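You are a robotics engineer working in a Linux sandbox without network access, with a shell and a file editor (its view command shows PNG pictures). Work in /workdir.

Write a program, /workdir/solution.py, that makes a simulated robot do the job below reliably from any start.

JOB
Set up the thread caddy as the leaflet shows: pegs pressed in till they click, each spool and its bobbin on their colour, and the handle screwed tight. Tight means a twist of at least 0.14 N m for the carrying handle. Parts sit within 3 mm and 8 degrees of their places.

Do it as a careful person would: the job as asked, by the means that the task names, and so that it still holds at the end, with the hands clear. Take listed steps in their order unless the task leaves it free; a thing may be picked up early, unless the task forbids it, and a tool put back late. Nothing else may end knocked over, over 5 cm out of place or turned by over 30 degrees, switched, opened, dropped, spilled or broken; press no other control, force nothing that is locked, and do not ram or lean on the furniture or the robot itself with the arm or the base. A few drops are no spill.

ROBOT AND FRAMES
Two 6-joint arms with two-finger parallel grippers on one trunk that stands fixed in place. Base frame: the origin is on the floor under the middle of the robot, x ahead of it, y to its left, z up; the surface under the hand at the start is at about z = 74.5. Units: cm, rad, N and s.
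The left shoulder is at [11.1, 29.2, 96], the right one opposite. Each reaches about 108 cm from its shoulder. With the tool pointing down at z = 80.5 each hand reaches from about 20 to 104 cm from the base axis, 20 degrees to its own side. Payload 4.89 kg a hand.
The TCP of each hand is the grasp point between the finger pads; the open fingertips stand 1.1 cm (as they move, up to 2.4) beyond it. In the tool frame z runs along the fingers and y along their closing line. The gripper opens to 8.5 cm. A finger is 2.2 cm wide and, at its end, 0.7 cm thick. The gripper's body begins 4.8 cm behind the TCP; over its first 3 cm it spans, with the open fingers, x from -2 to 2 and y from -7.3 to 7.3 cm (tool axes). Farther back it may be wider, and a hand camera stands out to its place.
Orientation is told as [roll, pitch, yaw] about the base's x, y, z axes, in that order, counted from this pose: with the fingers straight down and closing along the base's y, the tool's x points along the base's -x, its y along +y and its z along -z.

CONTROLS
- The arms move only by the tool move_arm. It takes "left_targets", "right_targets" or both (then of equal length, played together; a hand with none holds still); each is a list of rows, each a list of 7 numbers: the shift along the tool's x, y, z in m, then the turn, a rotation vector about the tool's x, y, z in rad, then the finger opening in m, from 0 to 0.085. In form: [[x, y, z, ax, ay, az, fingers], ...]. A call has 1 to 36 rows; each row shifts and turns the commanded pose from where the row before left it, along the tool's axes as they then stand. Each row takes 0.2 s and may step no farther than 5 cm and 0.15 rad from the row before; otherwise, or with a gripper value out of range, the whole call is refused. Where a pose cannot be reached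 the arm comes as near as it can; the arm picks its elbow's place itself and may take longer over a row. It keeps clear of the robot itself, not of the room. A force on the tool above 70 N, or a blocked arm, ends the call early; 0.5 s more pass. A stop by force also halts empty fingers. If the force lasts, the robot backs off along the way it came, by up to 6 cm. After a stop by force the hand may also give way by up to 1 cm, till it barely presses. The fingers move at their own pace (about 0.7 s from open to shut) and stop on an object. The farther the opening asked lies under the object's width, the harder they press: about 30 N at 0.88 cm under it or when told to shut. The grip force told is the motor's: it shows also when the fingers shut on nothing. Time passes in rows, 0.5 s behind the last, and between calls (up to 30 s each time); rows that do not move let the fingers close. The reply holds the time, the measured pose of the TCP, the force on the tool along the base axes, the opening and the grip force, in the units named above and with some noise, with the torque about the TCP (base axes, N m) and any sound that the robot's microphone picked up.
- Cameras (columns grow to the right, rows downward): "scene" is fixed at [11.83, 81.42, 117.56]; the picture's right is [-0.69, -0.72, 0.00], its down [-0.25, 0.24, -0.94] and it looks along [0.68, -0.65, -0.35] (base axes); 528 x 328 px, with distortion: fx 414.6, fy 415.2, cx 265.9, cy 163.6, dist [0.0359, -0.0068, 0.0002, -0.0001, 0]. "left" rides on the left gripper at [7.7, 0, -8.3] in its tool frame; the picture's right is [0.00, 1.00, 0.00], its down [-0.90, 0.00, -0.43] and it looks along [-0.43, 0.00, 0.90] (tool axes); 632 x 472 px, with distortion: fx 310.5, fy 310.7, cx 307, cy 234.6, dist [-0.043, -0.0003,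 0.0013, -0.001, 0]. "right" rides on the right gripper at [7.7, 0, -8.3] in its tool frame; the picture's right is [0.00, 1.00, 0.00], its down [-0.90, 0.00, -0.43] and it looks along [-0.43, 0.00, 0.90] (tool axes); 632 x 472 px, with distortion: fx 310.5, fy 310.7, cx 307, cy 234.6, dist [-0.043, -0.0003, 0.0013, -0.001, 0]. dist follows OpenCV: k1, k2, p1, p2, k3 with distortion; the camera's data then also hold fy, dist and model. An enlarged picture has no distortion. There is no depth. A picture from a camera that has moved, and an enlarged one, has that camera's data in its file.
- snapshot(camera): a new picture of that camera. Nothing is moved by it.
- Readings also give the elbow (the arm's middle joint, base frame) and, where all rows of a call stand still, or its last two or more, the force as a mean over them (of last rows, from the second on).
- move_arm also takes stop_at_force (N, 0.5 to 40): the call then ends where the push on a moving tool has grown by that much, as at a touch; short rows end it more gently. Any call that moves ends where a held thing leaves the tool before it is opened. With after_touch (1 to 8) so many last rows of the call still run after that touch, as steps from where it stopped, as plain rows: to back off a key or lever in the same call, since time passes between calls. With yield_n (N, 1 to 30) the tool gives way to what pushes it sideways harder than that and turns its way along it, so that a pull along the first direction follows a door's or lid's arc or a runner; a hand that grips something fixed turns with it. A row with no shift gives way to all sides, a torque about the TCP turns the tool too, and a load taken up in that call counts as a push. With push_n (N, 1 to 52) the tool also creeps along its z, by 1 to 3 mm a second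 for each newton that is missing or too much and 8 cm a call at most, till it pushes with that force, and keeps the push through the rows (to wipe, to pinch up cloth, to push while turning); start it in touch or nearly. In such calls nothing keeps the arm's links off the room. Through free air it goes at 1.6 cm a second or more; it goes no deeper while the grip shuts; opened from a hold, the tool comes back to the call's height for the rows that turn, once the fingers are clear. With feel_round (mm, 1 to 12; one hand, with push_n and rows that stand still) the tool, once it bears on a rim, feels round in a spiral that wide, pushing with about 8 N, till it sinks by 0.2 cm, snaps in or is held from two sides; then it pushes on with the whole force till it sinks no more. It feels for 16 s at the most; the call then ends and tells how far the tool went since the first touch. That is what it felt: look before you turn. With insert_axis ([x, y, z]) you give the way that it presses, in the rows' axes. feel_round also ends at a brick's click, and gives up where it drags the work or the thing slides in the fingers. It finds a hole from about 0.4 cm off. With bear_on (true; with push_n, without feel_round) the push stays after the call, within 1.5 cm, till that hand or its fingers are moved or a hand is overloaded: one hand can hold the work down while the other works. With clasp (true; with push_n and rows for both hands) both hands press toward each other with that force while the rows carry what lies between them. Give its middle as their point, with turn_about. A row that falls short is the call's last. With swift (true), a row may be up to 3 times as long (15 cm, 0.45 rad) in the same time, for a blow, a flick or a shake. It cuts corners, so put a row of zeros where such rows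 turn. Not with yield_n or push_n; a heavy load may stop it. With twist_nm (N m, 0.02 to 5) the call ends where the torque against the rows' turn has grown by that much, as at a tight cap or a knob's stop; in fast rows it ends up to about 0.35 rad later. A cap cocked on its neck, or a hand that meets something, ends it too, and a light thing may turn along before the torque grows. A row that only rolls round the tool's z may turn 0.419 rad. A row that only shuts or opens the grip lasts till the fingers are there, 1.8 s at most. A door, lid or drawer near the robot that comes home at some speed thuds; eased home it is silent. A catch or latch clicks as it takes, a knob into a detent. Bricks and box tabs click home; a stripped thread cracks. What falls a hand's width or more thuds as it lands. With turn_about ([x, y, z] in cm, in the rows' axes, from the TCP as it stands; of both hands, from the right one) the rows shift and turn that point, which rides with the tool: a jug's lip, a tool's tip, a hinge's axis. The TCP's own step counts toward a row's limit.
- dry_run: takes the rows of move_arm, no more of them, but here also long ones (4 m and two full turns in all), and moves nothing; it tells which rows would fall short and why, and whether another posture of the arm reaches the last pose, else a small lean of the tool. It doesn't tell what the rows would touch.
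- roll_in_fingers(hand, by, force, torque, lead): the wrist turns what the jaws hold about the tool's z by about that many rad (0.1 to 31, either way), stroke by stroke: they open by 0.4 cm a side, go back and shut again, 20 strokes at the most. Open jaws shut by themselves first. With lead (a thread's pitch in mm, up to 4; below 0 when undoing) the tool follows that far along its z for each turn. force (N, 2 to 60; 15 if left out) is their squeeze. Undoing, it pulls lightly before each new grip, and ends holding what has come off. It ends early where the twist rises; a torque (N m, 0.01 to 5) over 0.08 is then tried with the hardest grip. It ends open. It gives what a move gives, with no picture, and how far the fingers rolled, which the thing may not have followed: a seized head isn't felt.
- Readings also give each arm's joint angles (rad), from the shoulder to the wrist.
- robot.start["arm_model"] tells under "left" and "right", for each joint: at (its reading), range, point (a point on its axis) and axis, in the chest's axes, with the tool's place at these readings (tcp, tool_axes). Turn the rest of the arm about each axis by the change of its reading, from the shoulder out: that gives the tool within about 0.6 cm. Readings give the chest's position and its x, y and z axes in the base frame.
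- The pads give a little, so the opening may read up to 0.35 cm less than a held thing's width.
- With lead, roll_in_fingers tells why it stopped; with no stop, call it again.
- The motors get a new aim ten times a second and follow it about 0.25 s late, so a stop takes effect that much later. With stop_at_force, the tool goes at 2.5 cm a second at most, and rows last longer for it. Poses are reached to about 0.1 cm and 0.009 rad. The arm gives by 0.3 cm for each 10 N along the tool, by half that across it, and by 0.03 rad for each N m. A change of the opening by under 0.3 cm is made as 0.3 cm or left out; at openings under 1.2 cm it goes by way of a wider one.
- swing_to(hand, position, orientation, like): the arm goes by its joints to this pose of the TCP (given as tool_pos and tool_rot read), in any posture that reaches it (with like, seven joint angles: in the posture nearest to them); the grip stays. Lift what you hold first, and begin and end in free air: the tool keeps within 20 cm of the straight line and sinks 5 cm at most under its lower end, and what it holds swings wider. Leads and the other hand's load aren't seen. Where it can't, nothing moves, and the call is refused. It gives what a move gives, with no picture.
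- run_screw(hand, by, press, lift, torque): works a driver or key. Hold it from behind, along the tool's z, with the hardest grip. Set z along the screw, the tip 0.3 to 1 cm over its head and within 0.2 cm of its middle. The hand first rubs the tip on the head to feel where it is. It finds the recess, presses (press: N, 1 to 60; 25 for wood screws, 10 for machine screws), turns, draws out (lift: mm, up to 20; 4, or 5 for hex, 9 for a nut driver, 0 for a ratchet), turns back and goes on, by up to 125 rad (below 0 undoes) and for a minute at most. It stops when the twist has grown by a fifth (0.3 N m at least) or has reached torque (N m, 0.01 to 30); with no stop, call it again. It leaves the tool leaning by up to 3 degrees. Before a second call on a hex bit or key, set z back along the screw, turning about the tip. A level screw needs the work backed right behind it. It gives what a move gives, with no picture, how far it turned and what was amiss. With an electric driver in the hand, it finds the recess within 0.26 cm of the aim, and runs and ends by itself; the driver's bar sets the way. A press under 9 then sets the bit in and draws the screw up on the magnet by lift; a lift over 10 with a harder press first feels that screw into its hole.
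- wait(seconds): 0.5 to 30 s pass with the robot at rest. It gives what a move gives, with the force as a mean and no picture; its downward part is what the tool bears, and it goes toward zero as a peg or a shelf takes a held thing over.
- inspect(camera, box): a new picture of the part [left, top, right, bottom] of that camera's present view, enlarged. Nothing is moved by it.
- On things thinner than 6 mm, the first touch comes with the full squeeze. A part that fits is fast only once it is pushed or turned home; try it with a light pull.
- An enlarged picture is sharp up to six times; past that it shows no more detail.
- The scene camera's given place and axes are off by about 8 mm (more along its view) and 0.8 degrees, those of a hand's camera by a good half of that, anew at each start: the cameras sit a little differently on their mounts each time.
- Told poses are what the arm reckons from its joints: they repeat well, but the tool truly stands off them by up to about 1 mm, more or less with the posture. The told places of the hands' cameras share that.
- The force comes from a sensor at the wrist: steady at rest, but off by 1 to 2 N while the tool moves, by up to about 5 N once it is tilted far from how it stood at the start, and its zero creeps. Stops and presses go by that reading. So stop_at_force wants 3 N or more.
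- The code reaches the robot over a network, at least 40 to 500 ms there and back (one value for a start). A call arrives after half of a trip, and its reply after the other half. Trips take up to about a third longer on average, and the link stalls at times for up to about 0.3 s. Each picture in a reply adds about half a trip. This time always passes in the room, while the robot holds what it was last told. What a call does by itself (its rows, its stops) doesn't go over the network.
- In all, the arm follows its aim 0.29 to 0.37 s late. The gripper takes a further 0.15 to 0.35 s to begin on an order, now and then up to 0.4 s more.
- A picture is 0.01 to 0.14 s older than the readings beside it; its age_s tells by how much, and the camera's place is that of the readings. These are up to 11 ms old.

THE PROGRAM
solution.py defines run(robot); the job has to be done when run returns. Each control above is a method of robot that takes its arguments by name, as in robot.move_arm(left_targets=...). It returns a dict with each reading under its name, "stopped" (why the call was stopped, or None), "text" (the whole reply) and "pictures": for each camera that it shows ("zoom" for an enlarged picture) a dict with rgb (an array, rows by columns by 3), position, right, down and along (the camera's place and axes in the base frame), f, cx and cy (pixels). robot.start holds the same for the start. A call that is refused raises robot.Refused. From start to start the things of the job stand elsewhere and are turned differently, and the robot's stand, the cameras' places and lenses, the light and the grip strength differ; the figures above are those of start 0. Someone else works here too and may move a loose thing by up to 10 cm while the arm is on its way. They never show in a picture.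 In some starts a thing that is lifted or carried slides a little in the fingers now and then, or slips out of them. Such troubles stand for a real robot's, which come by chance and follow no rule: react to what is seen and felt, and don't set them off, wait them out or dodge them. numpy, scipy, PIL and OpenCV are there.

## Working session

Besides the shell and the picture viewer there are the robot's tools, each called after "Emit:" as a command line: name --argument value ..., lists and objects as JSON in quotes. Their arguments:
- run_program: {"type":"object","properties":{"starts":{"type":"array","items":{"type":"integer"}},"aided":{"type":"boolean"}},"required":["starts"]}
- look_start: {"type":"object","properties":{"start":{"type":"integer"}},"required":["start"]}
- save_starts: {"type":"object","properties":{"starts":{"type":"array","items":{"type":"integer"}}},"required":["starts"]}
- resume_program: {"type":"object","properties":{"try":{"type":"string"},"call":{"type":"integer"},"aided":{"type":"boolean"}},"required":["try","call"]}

Start 0 reads:
clock: 0.0
left_tool_pos: [59.12, 48.73, 100.82]
left_tool_rot: [0.0, 0.0, 0.0]
left_ft_force: [0.0, 0.0, 0.0]
left_moment: [0.0, 0.0, 0.0]
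left_finger_gap: 8.51
left_gripper_force: 0.1
left_joint angles: [-0.379, 0.117, 0.0, 1.798, 1.915, 1.571, -0.379]
left_elbow: [10.8, 43.18, 138.18]
right_tool_pos: [55.9, -4.26, 105.8]
right_tool_rot: [-0.002, -0.002, 0.004]
right_ft_force: [0.0, 0.0, 0.0]
right_moment: [0.0, 0.0, 0.0]
right_finger_gap: 8.51
right_gripper_force: 0.2
right_joint angles: [0.433, 0.298, 0.0, 1.443, 1.742, 1.573, 0.429]
right_elbow: [17.01, -36.1, 136.6]
chest position: [0.02, -0.01, 96.03]
chest axes: [[1.0, 0.0, 0.0], [0.0, 1.0, 0.0], [0.0, 0.0, 1.0]]
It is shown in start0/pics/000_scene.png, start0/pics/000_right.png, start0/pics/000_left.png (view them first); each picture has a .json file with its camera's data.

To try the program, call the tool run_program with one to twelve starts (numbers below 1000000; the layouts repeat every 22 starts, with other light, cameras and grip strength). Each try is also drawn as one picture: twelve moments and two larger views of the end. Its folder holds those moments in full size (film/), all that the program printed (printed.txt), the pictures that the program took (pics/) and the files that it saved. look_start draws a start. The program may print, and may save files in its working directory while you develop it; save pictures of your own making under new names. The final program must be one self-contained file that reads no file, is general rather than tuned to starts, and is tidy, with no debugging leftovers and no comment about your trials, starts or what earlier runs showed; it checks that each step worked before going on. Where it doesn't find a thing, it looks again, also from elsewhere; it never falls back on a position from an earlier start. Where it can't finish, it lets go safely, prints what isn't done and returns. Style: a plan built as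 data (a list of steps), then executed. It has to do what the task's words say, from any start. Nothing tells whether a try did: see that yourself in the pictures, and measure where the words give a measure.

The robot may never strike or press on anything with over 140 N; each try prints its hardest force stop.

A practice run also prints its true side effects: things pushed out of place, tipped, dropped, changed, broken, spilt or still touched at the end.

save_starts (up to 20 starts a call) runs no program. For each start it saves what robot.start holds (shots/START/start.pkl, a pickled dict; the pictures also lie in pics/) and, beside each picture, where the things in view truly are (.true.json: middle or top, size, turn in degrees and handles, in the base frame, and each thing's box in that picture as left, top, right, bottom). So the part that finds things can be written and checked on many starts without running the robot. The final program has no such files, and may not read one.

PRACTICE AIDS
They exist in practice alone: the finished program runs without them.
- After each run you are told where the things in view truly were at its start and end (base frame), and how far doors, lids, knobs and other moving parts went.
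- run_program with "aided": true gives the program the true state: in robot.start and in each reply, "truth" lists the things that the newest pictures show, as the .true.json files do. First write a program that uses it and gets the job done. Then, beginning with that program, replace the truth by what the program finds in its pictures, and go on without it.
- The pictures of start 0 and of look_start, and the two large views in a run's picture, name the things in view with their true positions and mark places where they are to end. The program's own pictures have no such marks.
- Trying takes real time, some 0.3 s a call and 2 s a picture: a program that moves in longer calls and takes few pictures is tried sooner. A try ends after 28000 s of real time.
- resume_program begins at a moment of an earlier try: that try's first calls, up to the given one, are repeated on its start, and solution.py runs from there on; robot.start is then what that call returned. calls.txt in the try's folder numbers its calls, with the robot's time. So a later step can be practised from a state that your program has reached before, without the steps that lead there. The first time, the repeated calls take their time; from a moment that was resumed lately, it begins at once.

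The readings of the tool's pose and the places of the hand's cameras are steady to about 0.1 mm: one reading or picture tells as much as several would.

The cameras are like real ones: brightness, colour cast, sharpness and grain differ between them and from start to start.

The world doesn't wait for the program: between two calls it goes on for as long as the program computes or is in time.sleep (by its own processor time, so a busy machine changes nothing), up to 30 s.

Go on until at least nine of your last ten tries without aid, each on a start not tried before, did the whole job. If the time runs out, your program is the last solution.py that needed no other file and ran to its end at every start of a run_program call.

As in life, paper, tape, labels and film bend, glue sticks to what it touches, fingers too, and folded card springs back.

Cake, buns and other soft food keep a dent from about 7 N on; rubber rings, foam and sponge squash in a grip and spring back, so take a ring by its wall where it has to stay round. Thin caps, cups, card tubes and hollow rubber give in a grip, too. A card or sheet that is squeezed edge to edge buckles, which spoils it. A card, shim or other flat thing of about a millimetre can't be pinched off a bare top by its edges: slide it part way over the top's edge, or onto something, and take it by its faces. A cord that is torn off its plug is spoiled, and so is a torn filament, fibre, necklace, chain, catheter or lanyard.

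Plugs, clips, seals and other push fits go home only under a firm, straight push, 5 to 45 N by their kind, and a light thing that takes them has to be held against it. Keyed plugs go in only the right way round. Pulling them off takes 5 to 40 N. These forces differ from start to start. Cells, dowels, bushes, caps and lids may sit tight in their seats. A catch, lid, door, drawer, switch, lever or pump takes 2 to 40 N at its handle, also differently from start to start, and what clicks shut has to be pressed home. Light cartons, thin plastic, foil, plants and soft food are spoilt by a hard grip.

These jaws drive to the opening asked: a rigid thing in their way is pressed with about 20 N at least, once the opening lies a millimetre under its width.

```bash
cd /workdir; ls -laR . | head -50; cat start0/pics/*.json; nproc; free -g; python3 --version
```

```text
.:
total 16
drwxr-xr-x  4 agent agent 4096 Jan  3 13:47 .
drwxr-xr-x 22 root  root  4096 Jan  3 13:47 ..
drwxr-xr-x  2 agent agent 4096 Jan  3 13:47 pics
drwxr-xr-x  3 agent agent 4096 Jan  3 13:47 start0

./pics:
total 8
drwxr-xr-x 2 agent agent 4096 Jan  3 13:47 .
drwxr-xr-x 4 agent agent 4096 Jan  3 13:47 ..

./start0:
total 12
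drwxr-xr-x 3 agent agent 4096 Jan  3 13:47 .
drwxr-xr-x 4 agent agent 4096 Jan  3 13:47 ..
drwxr-xr-x 2 agent agent 4096 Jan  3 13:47 pics

./start0/pics:
total 1144
drwxr-xr-x 2 agent agent   4096 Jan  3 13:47 .
drwxr-xr-x 3 agent agent   4096 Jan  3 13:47 ..
-rw-r--r-- 1 agent agent    271 Jan  1  1970 000_left.json
-rw-r--r-- 1 agent agent 411106 Jan  1  1970 000_left.png
-rw-r--r-- 1 agent agent    272 Jan  1  1970 000_right.json
-rw-r--r-- 1 agent agent 411728 Jan  1  1970 000_right.png
-rw-r--r-- 1 agent agent    275 Jan  1  1970 000_scene.json
-rw-r--r-- 1 agent agent 322967 Jan  1  1970 000_scene.png
{"position": [51.41, 48.61, 109.08], "right": [0.0003, 1.0, -0.0008], "down": [0.9022, 0.0001, 0.4312], "along": [0.4312, -0.0008, -0.9022], "f": 310.5, "cx": 307.0, "cy": 234.6, "fy": 310.7, "dist": [-0.043, -0.0003, 0.0013, -0.001, 0], "model": "radial", "age_s": 0.03}{"position": [48.17, -4.17, 114.16], "right": [-0.0027, 1.0, -0.0017], "down": [0.9017, 0.0032, 0.4324], "along": [0.4324, -0.0004, -0.9017], "f": 310.5, "cx": 307.0, "cy": 234.6, "fy": 310.7, "dist": [-0.043, -0.0003, 0.0013, -0.001, 0], "model": "radial", "age_s": 0.04}{"position": [11.83, 81.42, 117.56], "right": [-0.6916, -0.7223, 0.0], "down": [-0.2531, 0.2423, -0.9366], "along": [0.6765, -0.6478, -0.3504], "f": 414.6, "cx": 265.9, "cy": 163.6, "fy": 415.2, "dist": [0.0359, -0.0068, 0.0002, -0.0001, 0], "model": "radial", "age_s": 0.07}2
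               total        used        free      shared  buff/cache   available
Mem:               3           0           3           0           0           3
Swap:              0           0           0
Python 3.13.15
```

View /workdir/start0/pics/000_scene.png

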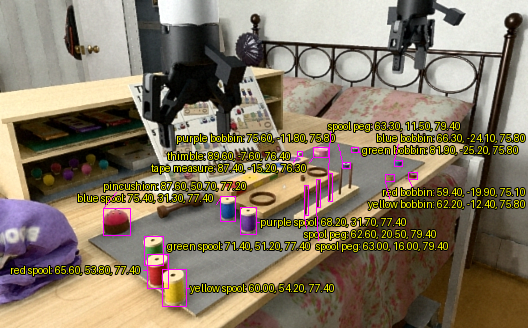

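View /workdir/start0/pics/000_right.png

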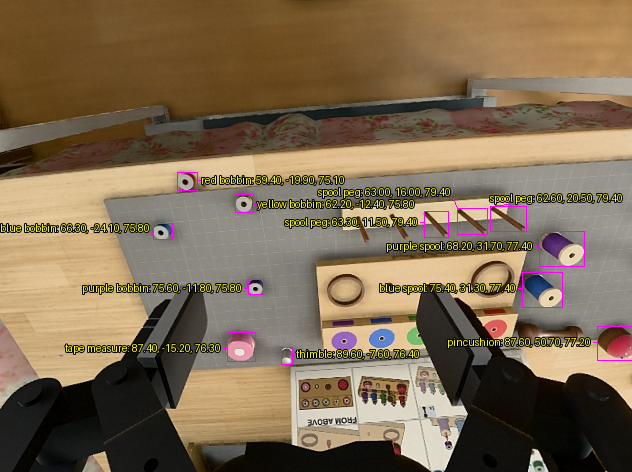

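View /workdir/start0/pics/000_left.png

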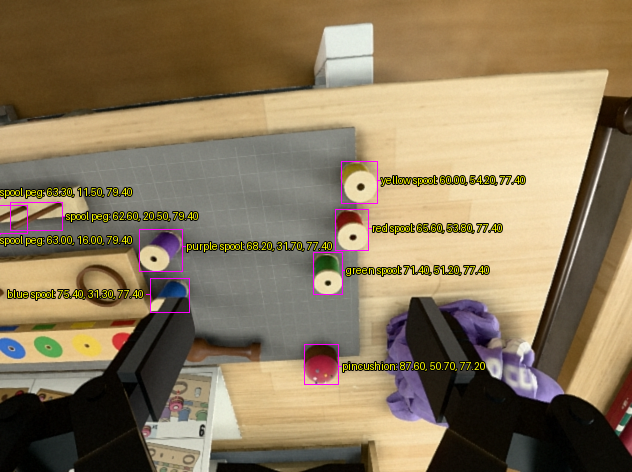

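Emit:
save_starts --starts '[0,1,2,3,4,5,6,7,8,9,10,11,12,13,14,15,16,17,18,19]'

```text
shots/0: start.pkl, pics/000_scene.true.json, pics/000_right.true.json, pics/000_left.true.json
shots/1: start.pkl, pics/000_scene.true.json, pics/000_right.true.json, pics/000_left.true.json
shots/2: start.pkl, pics/000_scene.true.json, pics/000_right.true.json, pics/000_left.true.json
shots/3: start.pkl, pics/000_scene.true.json, pics/000_right.true.json, pics/000_left.true.json
shots/4: start.pkl, pics/000_scene.true.json, pics/000_right.true.json, pics/000_left.true.json
shots/5: start.pkl, pics/000_scene.true.json, pics/000_right.true.json, pics/000_left.true.json
shots/6: start.pkl, pics/000_scene.true.json, pics/000_right.true.json, pics/000_left.true.json
shots/7: start.pkl, pics/000_scene.true.json, pics/000_right.true.json, pics/000_left.true.json
shots/8: start.pkl, pics/000_scene.true.json, pics/000_right.true.json, pics/000_left.true.json
shots/9: start.pkl, pics/000_scene.true.json, pics/000_right.true.json, pics/000_left.true.json
shots/10: start.pkl, pics/000_scene.true.json, pics/000_right.true.json, pics/000_left.true.json
shots/11: start.pkl, pics/000_scene.true.json, pics/000_right.true.json, pics/000_left.true.json
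shots/12: start.pkl, pics/000_scene.true.json, pics/000_right.true.json, pics/000_left.true.json
shots/13: start.pkl, pics/000_scene.true.json, pics/000_right.true.json, pics/000_left.true.json
shots/14: start.pkl, pics/000_scene.true.json, pics/000_right.true.json, pics/000_left.true.json
shots/15: start.pkl, pics/000_scene.true.json, pics/000_right.true.json, pics/000_left.true.json
shots/16: start.pkl, pics/000_scene.true.json, pics/000_right.true.json, pics/000_left.true.json
shots/17: start.pkl, pics/000_scene.true.json, pics/000_right.true.json, pics/000_left.true.json
shots/18: start.pkl, pics/000_scene.true.json, pics/000_right.true.json, pics/000_left.true.json
shots/19: start.pkl, pics/000_scene.true.json, pics/000_right.true.json, pics/000_left.true.json
```

```bash
cd /workdir; ls -R shots | head -40; ls pics | head; cat shots/0/*.true.json 2>/dev/null | head -100
```

```text
shots:
0
1
10
11
12
13
14
15
16
17
18
19
2
3
4
5
6
7
8
9

shots/0:
pics
start.pkl

shots/0/pics:
000_left.json
000_left.png
000_left.true.json
000_right.json
000_right.png
000_right.true.json
000_scene.json
000_scene.png
000_scene.true.json

shots/1:
pics
start.pkl
```

```bash
cd /workdir; cat shots/0/pics/000_right.true.json; echo; cat shots/0/pics/000_scene.true.json; echo; python3 -c "
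import pickle
d=pickle.load(open('shots/0/start.pkl','rb'))
for k,v in d.items():
    if k=='pictures':
        for c,p in v.items(): print(c,{a:(b if a!='rgb' else b.shape) for a,b in p.items()})
    else: print(k,':',v)
"
```

```text
{"time_s": 0.0, "things": [{"name": "red spool", "centre": [65.6, 53.8, 77.4], "size": [3.2, 3.2, 4.4], "yaw": -105.0, "tilt": 0, "foot_top_z": [75.2, 79.6]}, {"name": "red bobbin", "centre": [59.4, -19.9, 75.1], "size": [2.1, 2.1, 1.2], "yaw": -117.0, "tilt": 0, "foot_top_z": [74.5, 75.7], "box": [177, 172, 197, 190]}, {"name": "yellow spool", "centre": [60.0, 54.2, 77.4], "size": [3.2, 3.2, 4.4], "yaw": 124.0, "tilt": 0, "foot_top_z": [75.2, 79.6]}, {"name": "yellow bobbin", "centre": [62.2, -12.4, 75.8], "size": [2.1, 2.1, 1.2], "yaw": 118.0, "tilt": 0, "foot_top_z": [75.2, 76.4], "box": [235, 194, 253, 212]}, {"name": "green spool", "centre": [71.4, 51.2, 77.4], "size": [3.2, 3.2, 4.4], "yaw": 126.0, "tilt": 0, "foot_top_z": [75.2, 79.6]}, {"name": "green bobbin", "centre": [81.9, -25.2, 75.8], "size": [2.1, 2.1, 1.2], "yaw": -22.0, "tilt": 0, "foot_top_z": [75.2, 76.4]}, {"name": "blue spool", "centre": [75.4, 31.3, 77.4], "size": [3.2, 3.2, 4.4], "yaw": -14.0, "tilt": 0, "foot_top_z": [75.2, 79.6], "box": [522, 272, 562, 307]}, {"name": "blue bobbin", "centre": [66.3, -24.1, 75.8], "size": [2.1, 2.1, 1.2], "yaw": -115.0, "tilt": 0, "foot_top_z": [75.2, 76.4], "box": [153, 223, 172, 239]}, {"name": "purple spool", "centre": [68.2, 31.7, 77.4], "size": [3.2, 3.2, 4.4], "yaw": 20.0, "tilt": 0, "foot_top_z": [75.2, 79.6], "box": [539, 231, 584, 266]}, {"name": "purple bobbin", "centre": [75.6, -11.8, 75.8], "size": [2.1, 2.1, 1.2], "yaw": 33.0, "tilt": 0, "foot_top_z": [75.2, 76.4], "box": [248, 279, 263, 294]}, {"name": "pincushion", "centre":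 [87.6, 50.7, 77.2], "size": [5.0, 5.0, 4.0], "yaw": 143.0, "tilt": 0, "foot_top_z": [75.2, 79.2], "box": [597, 326, 638, 360]}, {"name": "thimble", "centre": [89.6, -7.6, 76.4], "size": [1.9, 1.9, 2.3], "yaw": -127.0, "tilt": 0, "foot_top_z": [75.2, 77.5], "box": [281, 347, 292, 364]}, {"name": "tape measure", "centre": [87.4, -15.2, 76.3], "size": [4.4, 4.4, 2.1], "yaw": 137.0, "tilt": 0, "foot_top_z": [75.2, 77.3], "box": [227, 332, 255, 361]}, {"name": "spool peg", "centre": [62.6, 20.5, 79.4], "size": [0.6, 0.6, 7.8], "yaw": -85.0, "tilt": 0, "foot_top_z": [75.5, 83.3], "box": [490, 206, 526, 231]}, {"name": "spool peg", "centre": [63.0, 16.0, 79.4], "size": [0.6, 0.6, 7.8], "yaw": -85.0, "tilt": 0, "foot_top_z": [75.5, 83.3], "box": [457, 208, 487, 234]}, {"name": "spool peg", "centre": [63.3, 11.5, 79.4], "size": [0.6, 0.6, 7.8], "yaw": -85.0, "tilt": 0, "foot_top_z": [75.5, 83.3], "box": [424, 211, 448, 237]}]}
{"time_s": 0.0, "things": [{"name": "red spool", "centre": [65.6, 53.8, 77.4], "size": [3.2, 3.2, 4.4], "yaw": -105.0, "tilt": 0, "foot_top_z": [75.2, 79.6], "box": [147, 254, 168, 288]}, {"name": "red bobbin", "centre": [59.4, -19.9, 75.1], "size": [2.1, 2.1, 1.2], "yaw": -117.0, "tilt": 0, "foot_top_z": [74.5, 75.7], "box": [408, 172, 417, 179]}, {"name": "yellow spool", "centre": [60.0, 54.2, 77.4], "size": [3.2, 3.2, 4.4], "yaw": 124.0, "tilt": 0, "foot_top_z": [75.2, 79.6], "box": [162, 269, 186, 306]}, {"name": "yellow bobbin", "centre": [62.2, -12.4, 75.8], "size": [2.1, 2.1, 1.2], "yaw": 118.0, "tilt": 0, "foot_top_z": [75.2, 76.4], "box": [385, 174, 394, 181]}, {"name": "green spool", "centre": [71.4, 51.2, 77.4], "size": [3.2, 3.2, 4.4], "yaw": 126.0, "tilt": 0, "foot_top_z": [75.2, 79.6], "box": [144, 236, 163, 265]}, {"name": "green bobbin", "centre":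 [81.9, -25.2, 75.8], "size": [2.1, 2.1, 1.2], "yaw": -22.0, "tilt": 0, "foot_top_z": [75.2, 76.4], "box": [351, 147, 358, 152]}, {"name": "blue spool", "centre": [75.4, 31.3, 77.4], "size": [3.2, 3.2, 4.4], "yaw": -14.0, "tilt": 0, "foot_top_z": [75.2, 79.6], "box": [220, 196, 235, 221]}, {"name": "blue bobbin", "centre": [66.3, -24.1, 75.8], "size": [2.1, 2.1, 1.2], "yaw": -115.0, "tilt": 0, "foot_top_z": [75.2, 76.4], "box": [394, 160, 402, 166]}, {"name": "purple spool", "centre": [68.2, 31.7, 77.4], "size": [3.2, 3.2, 4.4], "yaw": 20.0, "tilt": 0, "foot_top_z": [75.2, 79.6], "box": [240, 207, 256, 234]}, {"name": "purple bobbin", "centre": [75.6, -11.8, 75.8], "size": [2.1, 2.1, 1.2], "yaw": 33.0, "tilt": 0, "foot_top_z": [75.2, 76.4], "box": [342, 162, 350, 168]}, {"name": "pincushion", "centre": [87.6, 50.7, 77.2], "size": [5.0, 5.0, 4.0], "yaw": 143.0, "tilt": 0, "foot_top_z": [75.2, 79.2], "box": [103, 208, 130, 235]}, {"name": "thimble", "centre": [89.6, -7.6, 76.4], "size": [1.9, 1.9, 2.3], "yaw": -127.0, "tilt": 0, "foot_top_z": [75.2, 77.5], "box": [297, 151, 302, 156]}, {"name": "tape measure", "centre": [87.4, -15.2, 76.3], "size": [4.4, 4.4, 2.1], "yaw": 137.0, "tilt": 0, "foot_top_z": [75.2, 77.3], "box": [313, 147, 328, 157]}, {"name": "spool peg", "centre": [62.6, 20.5, 79.4], "size": [0.6, 0.6, 7.8], "yaw": -85.0, "tilt": 0, "foot_top_z": [75.5, 83.3], "box": [304, 185, 308, 215]}, {"name": "spool peg", "centre": [63.0, 16.0, 79.4], "size": [0.6, 0.6, 7.8], "yaw": -85.0, "tilt": 0, "foot_top_z": [75.5, 83.3], "box": [316, 179, 320, 207]}, {"name": "spool peg", "centre": [63.3, 11.5, 79.4], "size": [0.6, 0.6, 7.8], "yaw": -85.0, "tilt": 0, "foot_top_z": [75.5, 83.3], "box": [328, 173, 332, 201]}]}
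stopped : None
text : clock: 0.0
left_tool_pos: [59.12, 48.73, 100.82]
left_tool_rot: [0.0, 0.0, 0.0]
left_ft_force: [0.0, 0.0, 0.0]
left_moment: [0.0, 0.0, 0.0]
left_finger_gap: 8.51
left_gripper_force: 0.1
left_joint angles: [-0.379, 0.117, 0.0, 1.798, 1.915, 1.571, -0.379]
left_elbow: [10.8, 43.18, 138.18]
right_tool_pos: [55.9, -4.26, 105.8]
right_tool_rot: [-0.002, -0.002, 0.004]
right_ft_force: [0.0, 0.0, 0.0]
right_moment: [0.0, 0.0, 0.0]
right_finger_gap: 8.51
right_gripper_force: 0.2
right_joint angles: [0.433, 0.298, 0.0, 1.443, 1.742, 1.573, 0.429]
right_elbow: [17.01, -36.1, 136.6]
chest position: [0.02, -0.01, 96.03]
chest axes: [[1.0, 0.0, 0.0], [0.0, 1.0, 0.0], [0.0, 0.0, 1.0]]
clock : 0.0
left_tool_pos : [59.12, 48.73, 100.82]
left_tool_rot : [0.0, 0.0, 0.0]
left_ft_force : [0.0, 0.0, 0.0]
left_moment : [0.0, 0.0, 0.0]
left_finger_gap : 8.51
left_gripper_force : 0.1
left_joint angles : [-0.379, 0.117, 0.0, 1.798, 1.915, 1.571, -0.379]
left_elbow : [10.8, 43.18, 138.18]
right_tool_pos : [55.9, -4.26, 105.8]
right_tool_rot : [-0.002, -0.002, 0.004]
right_ft_force : [0.0, 0.0, 0.0]
right_moment : [0.0, 0.0, 0.0]
right_finger_gap : 8.51
right_gripper_force : 0.2
right_joint angles : [0.433, 0.298, 0.0, 1.443, 1.742, 1.573, 0.429]
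right_elbow : [17.01, -36.1, 136.6]
chest position : [0.02, -0.01, 96.03]
chest axes : [[1.0, 0.0, 0.0], [0.0, 1.0, 0.0], [0.0, 0.0, 1.0]]
scene {'position': array([ 11.83,  81.42, 117.56]), 'right': array([-0.6916, -0.7223,  0.    ]), 'down': array([-0.2531,  0.2423, -0.9366]), 'along': array([ 0.6765, -0.6478, -0.3504]), 'f': 414.6, 'cx': 265.9, 'cy': 163.6, 'fy': 415.2, 'dist': array([ 0.0359, -0.0068,  0.0002, -0.0001,  0.    ]), 'model': 'radial', 'age_s': 0.07, 'rgb': (328, 528, 3)}
right {'position': array([ 48.17,  -4.17, 114.16]), 'right': array([-0.0027,  1.    , -0.0017]), 'down': array([0.9017, 0.0032, 0.4324]), 'along': array([ 4.324e-01, -4.000e-04, -9.017e-01]), 'f': 310.5, 'cx': 307.0, 'cy': 234.6, 'fy': 310.7, 'dist': array([-0.043 , -0.0003,  0.0013, -0.001 ,  0.    ]), 'model': 'radial', 'age_s': 0.04, 'rgb': (472, 632, 3)}
left {'position': array([ 51.41,  48.61, 109.08]), 'right': array([ 3.e-04,  1.e+00, -8.e-04]), 'down': array([9.022e-01, 1.000e-04, 4.312e-01]), 'along': array([ 4.312e-01, -8.000e-04, -9.022e-01]), 'f': 310.5, 'cx': 307.0, 'cy': 234.6, 'fy': 310.7, 'dist': array([-0.043 , -0.0003,  0.0013, -0.001 ,  0.    ]), 'model': 'radial', 'age_s': 0.03, 'rgb': (472, 632, 3)}
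arm_model : {'left': {'at': [-0.37891, 0.11606, 0.0, 1.79804, 1.91428, 1.57062, -0.37926], 'range': [[-2.96706, 2.96706], [-1.65806, 1.95477], [0.0, 0.0], [0.03491, 2.86234], [-1.15192, 4.76475], [-2.96706, 2.96706], [-3.05433, 3.05433]], 'point': [[6.0, 42.0, 0.0], [11.11, 29.18, 0.0], [11.11, 29.18, 0.0], [10.84, 43.17, 42.21], [45.13, 56.83, 29.02], [49.83, 45.03, 29.02], [59.12, 48.73, 19.02]], 'axis': [[0.0, 0.0, -1.0], [-0.37, 0.929, 0.0], [0.0, 0.0, 0.0], [-0.37, 0.929, 0.0], [0.37, -0.929, 0.0], [0.929, 0.37, 0.0001], [-0.0001, 0.0001, 1.0]], 'slides': [False, False, False, False, False, False, False], 'tcp': [59.12, 48.73, 4.81], 'tool_axes': [[-1.0, 0.0003, -0.0001], [0.0003, 1.0, -0.0001], [0.0001, -0.0001, -1.0]]}, 'right': {'at': [0.43249, 0.29775, 0.0, 1.44356, 1.74254, 1.57254, 0.42987], 'range': [[-2.96706, 2.96706], [-1.65806, 1.95477], [0.0, 0.0], [0.03491, 2.86234], [-1.15192, 4.76475], [-2.96706, 2.96706], [-3.05433, 3.05433]], 'point': [[6.0, -42.0, 0.0], [0.22, -29.47, 0.0], [0.22, -29.47, 0.0], [17.03, -36.14, 40.63], [52.1, -19.95, 33.98], [46.78, -8.42, 33.98], [55.88, -4.24, 24.0]], 'axis': [[0.0, 0.0, 1.0], [-0.4191, 0.9079, 0.0], [0.0, 0.0, 0.0], [-0.4191, 0.9079, 0.0], [0.4191, -0.9079, 0.0], [-0.9079, -0.4191, -0.0013], [0.0019, -0.0011, -1.0]], 'slides': [False, False, False, False, False, False, False], 'tcp': [55.9, -4.25, 9.79], 'tool_axes': [[-1.0, -0.0027, -0.0019], [-0.0027, 1.0, -0.0011], [0.0019, -0.0011, -1.0]]}}
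```

Emit:
save_starts --starts '[20,21,22,23]'

```text
shots/20: start.pkl, pics/000_scene.true.json, pics/000_right.true.json, pics/000_left.true.json
shots/21: start.pkl, pics/000_scene.true.json, pics/000_right.true.json, pics/000_left.true.json
shots/22: start.pkl, pics/000_scene.true.json, pics/000_right.true.json, pics/000_left.true.json
shots/23: start.pkl, pics/000_scene.true.json, pics/000_right.true.json, pics/000_left.true.json
```

```bash
cd /workdir; mkdir -p v; cat > montage.py <<'E'
import pickle,sys,numpy as np,cv2
def load(s): return pickle.load(open(f'shots/{s}/start.pkl','rb'))
for g in range(0,24,4):
    rows=[]
    for s in range(g,g+4):
        d=load(s)
        sc=d['scene']['rgb'] if 'scene' in d else d['pictures']['scene']['rgb']
        sc=cv2.resize(sc,(int(sc.shape[1]*472/sc.shape[0]),472))
        sc=np.pad(sc,((0,0),(0,max(0,800-sc.shape[1])),(0,0)))[:,:800]
        ims=[sc]+[cv2.resize(d[c]['rgb'],(632,472)) for c in('right','left')]
        r=np.hstack(ims).copy()
        cv2.putText(r,str(s),(5,30),0,1,(255,0,0),2)
        rows.append(r)
    cv2.imwrite(f'v/m{g}.png',np.vstack(rows)[:,:,::-1])
for s in range(24):
    d=load(s); print(s,d['left_tool_pos'],d['right_tool_pos'],d['left_tool_rot'],d['right_tool_rot'],d['chest position'],d['scene']['position'],d['scene']['rgb'].shape,d['left']['rgb'].shape,d['left']['f'],d['right']['f'],d['left']['dist'])
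E
python3 montage.py
```

```text
Traceback (most recent call last):
  File "/workdir/montage.py", line 10, in <module>
    ims=[sc]+[cv2.resize(d[c]['rgb'],(632,472)) for c in('right','left')]
                         ~^^^
KeyError: 'right'
```

View /workdir/v/m0.png

```text
The path /workdir/v/m0.png does not exist. Please provide a valid path.
```

```bash
cd /workdir; sed -i "s/def load(s): return pickle.load(open(f'shots\/{s}\/start.pkl','rb'))/def load(s):\n    d=pickle.load(open(f'shots\/{s}\/start.pkl','rb')); d.update(d['pictures']); return d/" montage.py; python3 montage.py
```

```text
0 [59.12, 48.73, 100.82] [55.9, -4.26, 105.8] [0.0, 0.0, 0.0] [-0.002, -0.002, 0.004] [0.02, -0.01, 96.03] [ 11.83  81.42 117.56] (328, 528, 3) (472, 632, 3) 310.5 310.5 [-0.043  -0.0003  0.0013 -0.001   0.    ]
1 [62.44, 39.01, 107.03] [54.79, -11.78, 109.34] [0.002, 0.0, 0.0] [0.0, 0.0, 0.0] [0.01, 0.0, 95.99] [ 38.2  -71.2  130.66] (328, 528, 3) (472, 632, 3) 310.5 310.5 [-0.043  -0.0003  0.0013 -0.001   0.    ]
2 [50.82, 39.17, 107.08] [59.53, -9.61, 101.2] [0.0, -0.002, 0.0] [0.0, -0.002, 0.0] [0.01, -0.0, 96.01] [ 30.86 -84.99 111.93] (328, 528, 3) (472, 632, 3) 310.5 310.5 [-0.043  -0.0003  0.0013 -0.001   0.    ]
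3 [58.01, 35.88, 105.88] [55.56, -7.55, 109.89] [0.0, 0.0, 0.0] [0.002, 0.0, 0.0] [0.0, -0.0, 95.99] [ 21.61 -76.14 110.24] (328, 528, 3) (472, 632, 3) 310.5 310.5 [-0.043  -0.0003  0.0013 -0.001   0.    ]
4 [47.57, 38.85, 104.71] [55.97, -3.17, 108.33] [0.0, 0.0, 0.0] [0.0, 0.0, 0.0] [-0.0, -0.01, 95.98] [-10.55  69.18 126.29] (328, 528, 3) (472, 632, 3) 310.5 310.5 [-0.043  -0.0003  0.0013 -0.001   0.    ]
5 [62.46, 17.78, 105.31] [68.97, -38.08, 105.93] [0.0, -0.002, 0.0] [0.0, 0.0, -0.002] [-0.01, -0.01, 95.99] [  3.08  78.65 108.9 ] (328, 528, 3) (472, 632, 3) 310.5 310.5 [-0.043  -0.0003  0.0013 -0.001   0.    ]
6 [55.32, 9.1, 103.9] [49.03, -39.85, 105.22] [0.0, -0.002, 0.0] [-0.002, 0.0, 0.002] [-0.02, 0.01, 96.0] [ 13.73 -89.92 128.76] (328, 528, 3) (472, 632, 3) 310.5 310.5 [-0.043  -0.0003  0.0013 -0.001   0.    ]
7 [62.41, 22.61, 100.75] [53.99, -28.69, 106.76] [0.0, -0.002, 0.0] [0.0, 0.0, 0.0] [0.0, 0.01, 96.0] [ 33.68  70.41 127.91] (328, 528, 3) (472, 632, 3) 310.5 310.5 [-0.043  -0.0003  0.0013 -0.001   0.    ]
8 [64.63, 32.56, 109.16] [58.97, -25.68, 101.64] [0.002, -0.002, -0.002] [0.0, 0.0, -0.002] [0.02, -0.01, 96.0] [ -8.8  -63.1  126.41] (328, 528, 3) (472, 632, 3) 310.5 310.5 [-0.043  -0.0003  0.0013 -0.001   0.    ]
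9 [50.91, 38.76, 102.58] [64.58, -11.78, 101.18] [0.0, 0.0, -0.002] [0.0, 0.0, -0.002] [0.0, 0.01, 96.0] [ 30.88 -70.72 121.51] (328, 528, 3) (472, 632, 3) 310.5 310.5 [-0.043  -0.0003  0.0013 -0.001   0.    ]
10 [44.1, 40.36, 105.34] [58.63, -12.88, 104.39] [0.0, 0.002, -0.002] [0.0, -0.002, 0.0] [0.02, 0.02, 95.99] [ -5.04 -88.83 143.98] (328, 528, 3) (472, 632, 3) 310.5 310.5 [-0.043  -0.0003  0.0013 -0.001   0.    ]
11 [63.26, 34.54, 102.87] [52.05, -20.77, 104.51] [0.0, 0.0, 0.0] [0.0, 0.0, 0.0] [-0.0, 0.0, 96.0] [ 10.45 -84.49 110.6 ] (328, 528, 3) (472, 632, 3) 310.5 310.5 [-0.043  -0.0003  0.0013 -0.001   0.    ]
12 [51.68, 50.55, 101.09] [55.38, -8.46, 110.61] [0.0, 0.0, -0.002] [0.0, 0.0, 0.0] [0.02, 0.01, 96.01] [  3.04  76.24 130.46] (328, 528, 3) (472, 632, 3) 310.5 310.5 [-0.043  -0.0003  0.0013 -0.001   0.    ]
13 [62.41, 26.8, 102.52] [56.27, -19.3, 107.59] [0.0, 0.002, 0.0] [-0.002, -0.001, 0.003] [-0.0, 0.0, 95.99] [  -0.65 -110.92  128.79] (328, 528, 3) (472, 632, 3) 310.5 310.5 [-0.043  -0.0003  0.0013 -0.001   0.    ]
14 [64.75, 25.98, 104.51] [53.24, -29.81, 101.94] [0.0, 0.0, 0.0] [0.0, 0.0, 0.0] [-0.0, 0.01, 96.0] [  8.3  -75.88 121.45] (328, 528, 3) (472, 632, 3) 310.5 310.5 [-0.043  -0.0003  0.0013 -0.001   0.    ]
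15 [56.83, 23.71, 104.99] [54.0, -15.08, 108.53] [0.0, 0.0, 0.0] [0.0, 0.0, 0.0] [-0.0, 0.01, 96.01] [ 19.55 -74.35 112.95] (328, 528, 3) (472, 632, 3) 310.5 310.5 [-0.043  -0.0003  0.0013 -0.001   0.    ]
16 [53.25, 36.73, 104.91] [55.25, -9.47, 107.77] [0.0, 0.0, 0.001] [0.0, 0.0, 0.0] [-0.0, 0.01, 96.01] [ 16.41  97.61 131.23] (328, 528, 3) (472, 632, 3) 310.5 310.5 [-0.043  -0.0003  0.0013 -0.001   0.    ]
17 [52.56, 44.6, 108.37] [54.48, -13.23, 103.66] [0.0, -0.002, 0.003] [0.0, 0.0, 0.0] [-0.01, 0.01, 96.01] [ 30.31  88.77 108.91] (328, 528, 3) (472, 632, 3) 310.5 310.5 [-0.043  -0.0003  0.0013 -0.001   0.    ]
18 [50.99, 23.21, 109.04] [63.85, -30.09, 105.08] [0.0, 0.0, -0.002] [0.002, 0.002, -0.002] [0.01, 0.0, 96.0] [ 22.65  88.91 111.52] (328, 528, 3) (472, 632, 3) 310.5 310.5 [-0.043  -0.0003  0.0013 -0.001   0.    ]
19 [61.1, 49.29, 103.21] [54.97, -11.2, 102.02] [0.0, 0.0, -0.001] [0.002, -0.002, -0.002] [-0.0, -0.01, 96.0] [ 14.18  75.81 131.06] (328, 528, 3) (472, 632, 3) 310.5 310.5 [-0.043  -0.0003  0.0013 -0.001   0.    ]
20 [58.06, 47.73, 102.2] [55.86, -4.4, 100.51] [0.0, 0.0, 0.0] [0.0, 0.0, 0.0] [-0.01, -0.01, 95.99] [  2.2  -55.03 121.64] (328, 528, 3) (472, 632, 3) 310.5 310.5 [-0.043  -0.0003  0.0013 -0.001   0.    ]
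21 [40.59, 50.4, 107.02] [46.93, 6.81, 104.7] [0.0, 0.0, 0.0] [0.0, 0.0, 0.0] [0.01, 0.0, 96.01] [ 11.95 -55.84 127.16] (328, 528, 3) (472, 632, 3) 310.5 310.5 [-0.043  -0.0003  0.0013 -0.001   0.    ]
22 [59.59, 45.12, 104.1] [55.81, -5.33, 103.29] [0.0, 0.0, 0.0] [0.002, 0.0, 0.002] [-0.01, 0.0, 96.02] [ -5.95 -83.71 117.6 ] (328, 528, 3) (472, 632, 3) 310.5 310.5 [-0.043  -0.0003  0.0013 -0.001   0.    ]
23 [47.44, 39.66, 106.11] [55.8, -5.33, 105.53] [0.0, -0.002, 0.0] [0.002, 0.0, 0.0] [-0.01, 0.0, 96.0] [ 54.47 -80.93 113.29] (328, 528, 3) (472, 632, 3) 310.5 310.5 [-0.043  -0.0003  0.0013 -0.001   0.    ]
```

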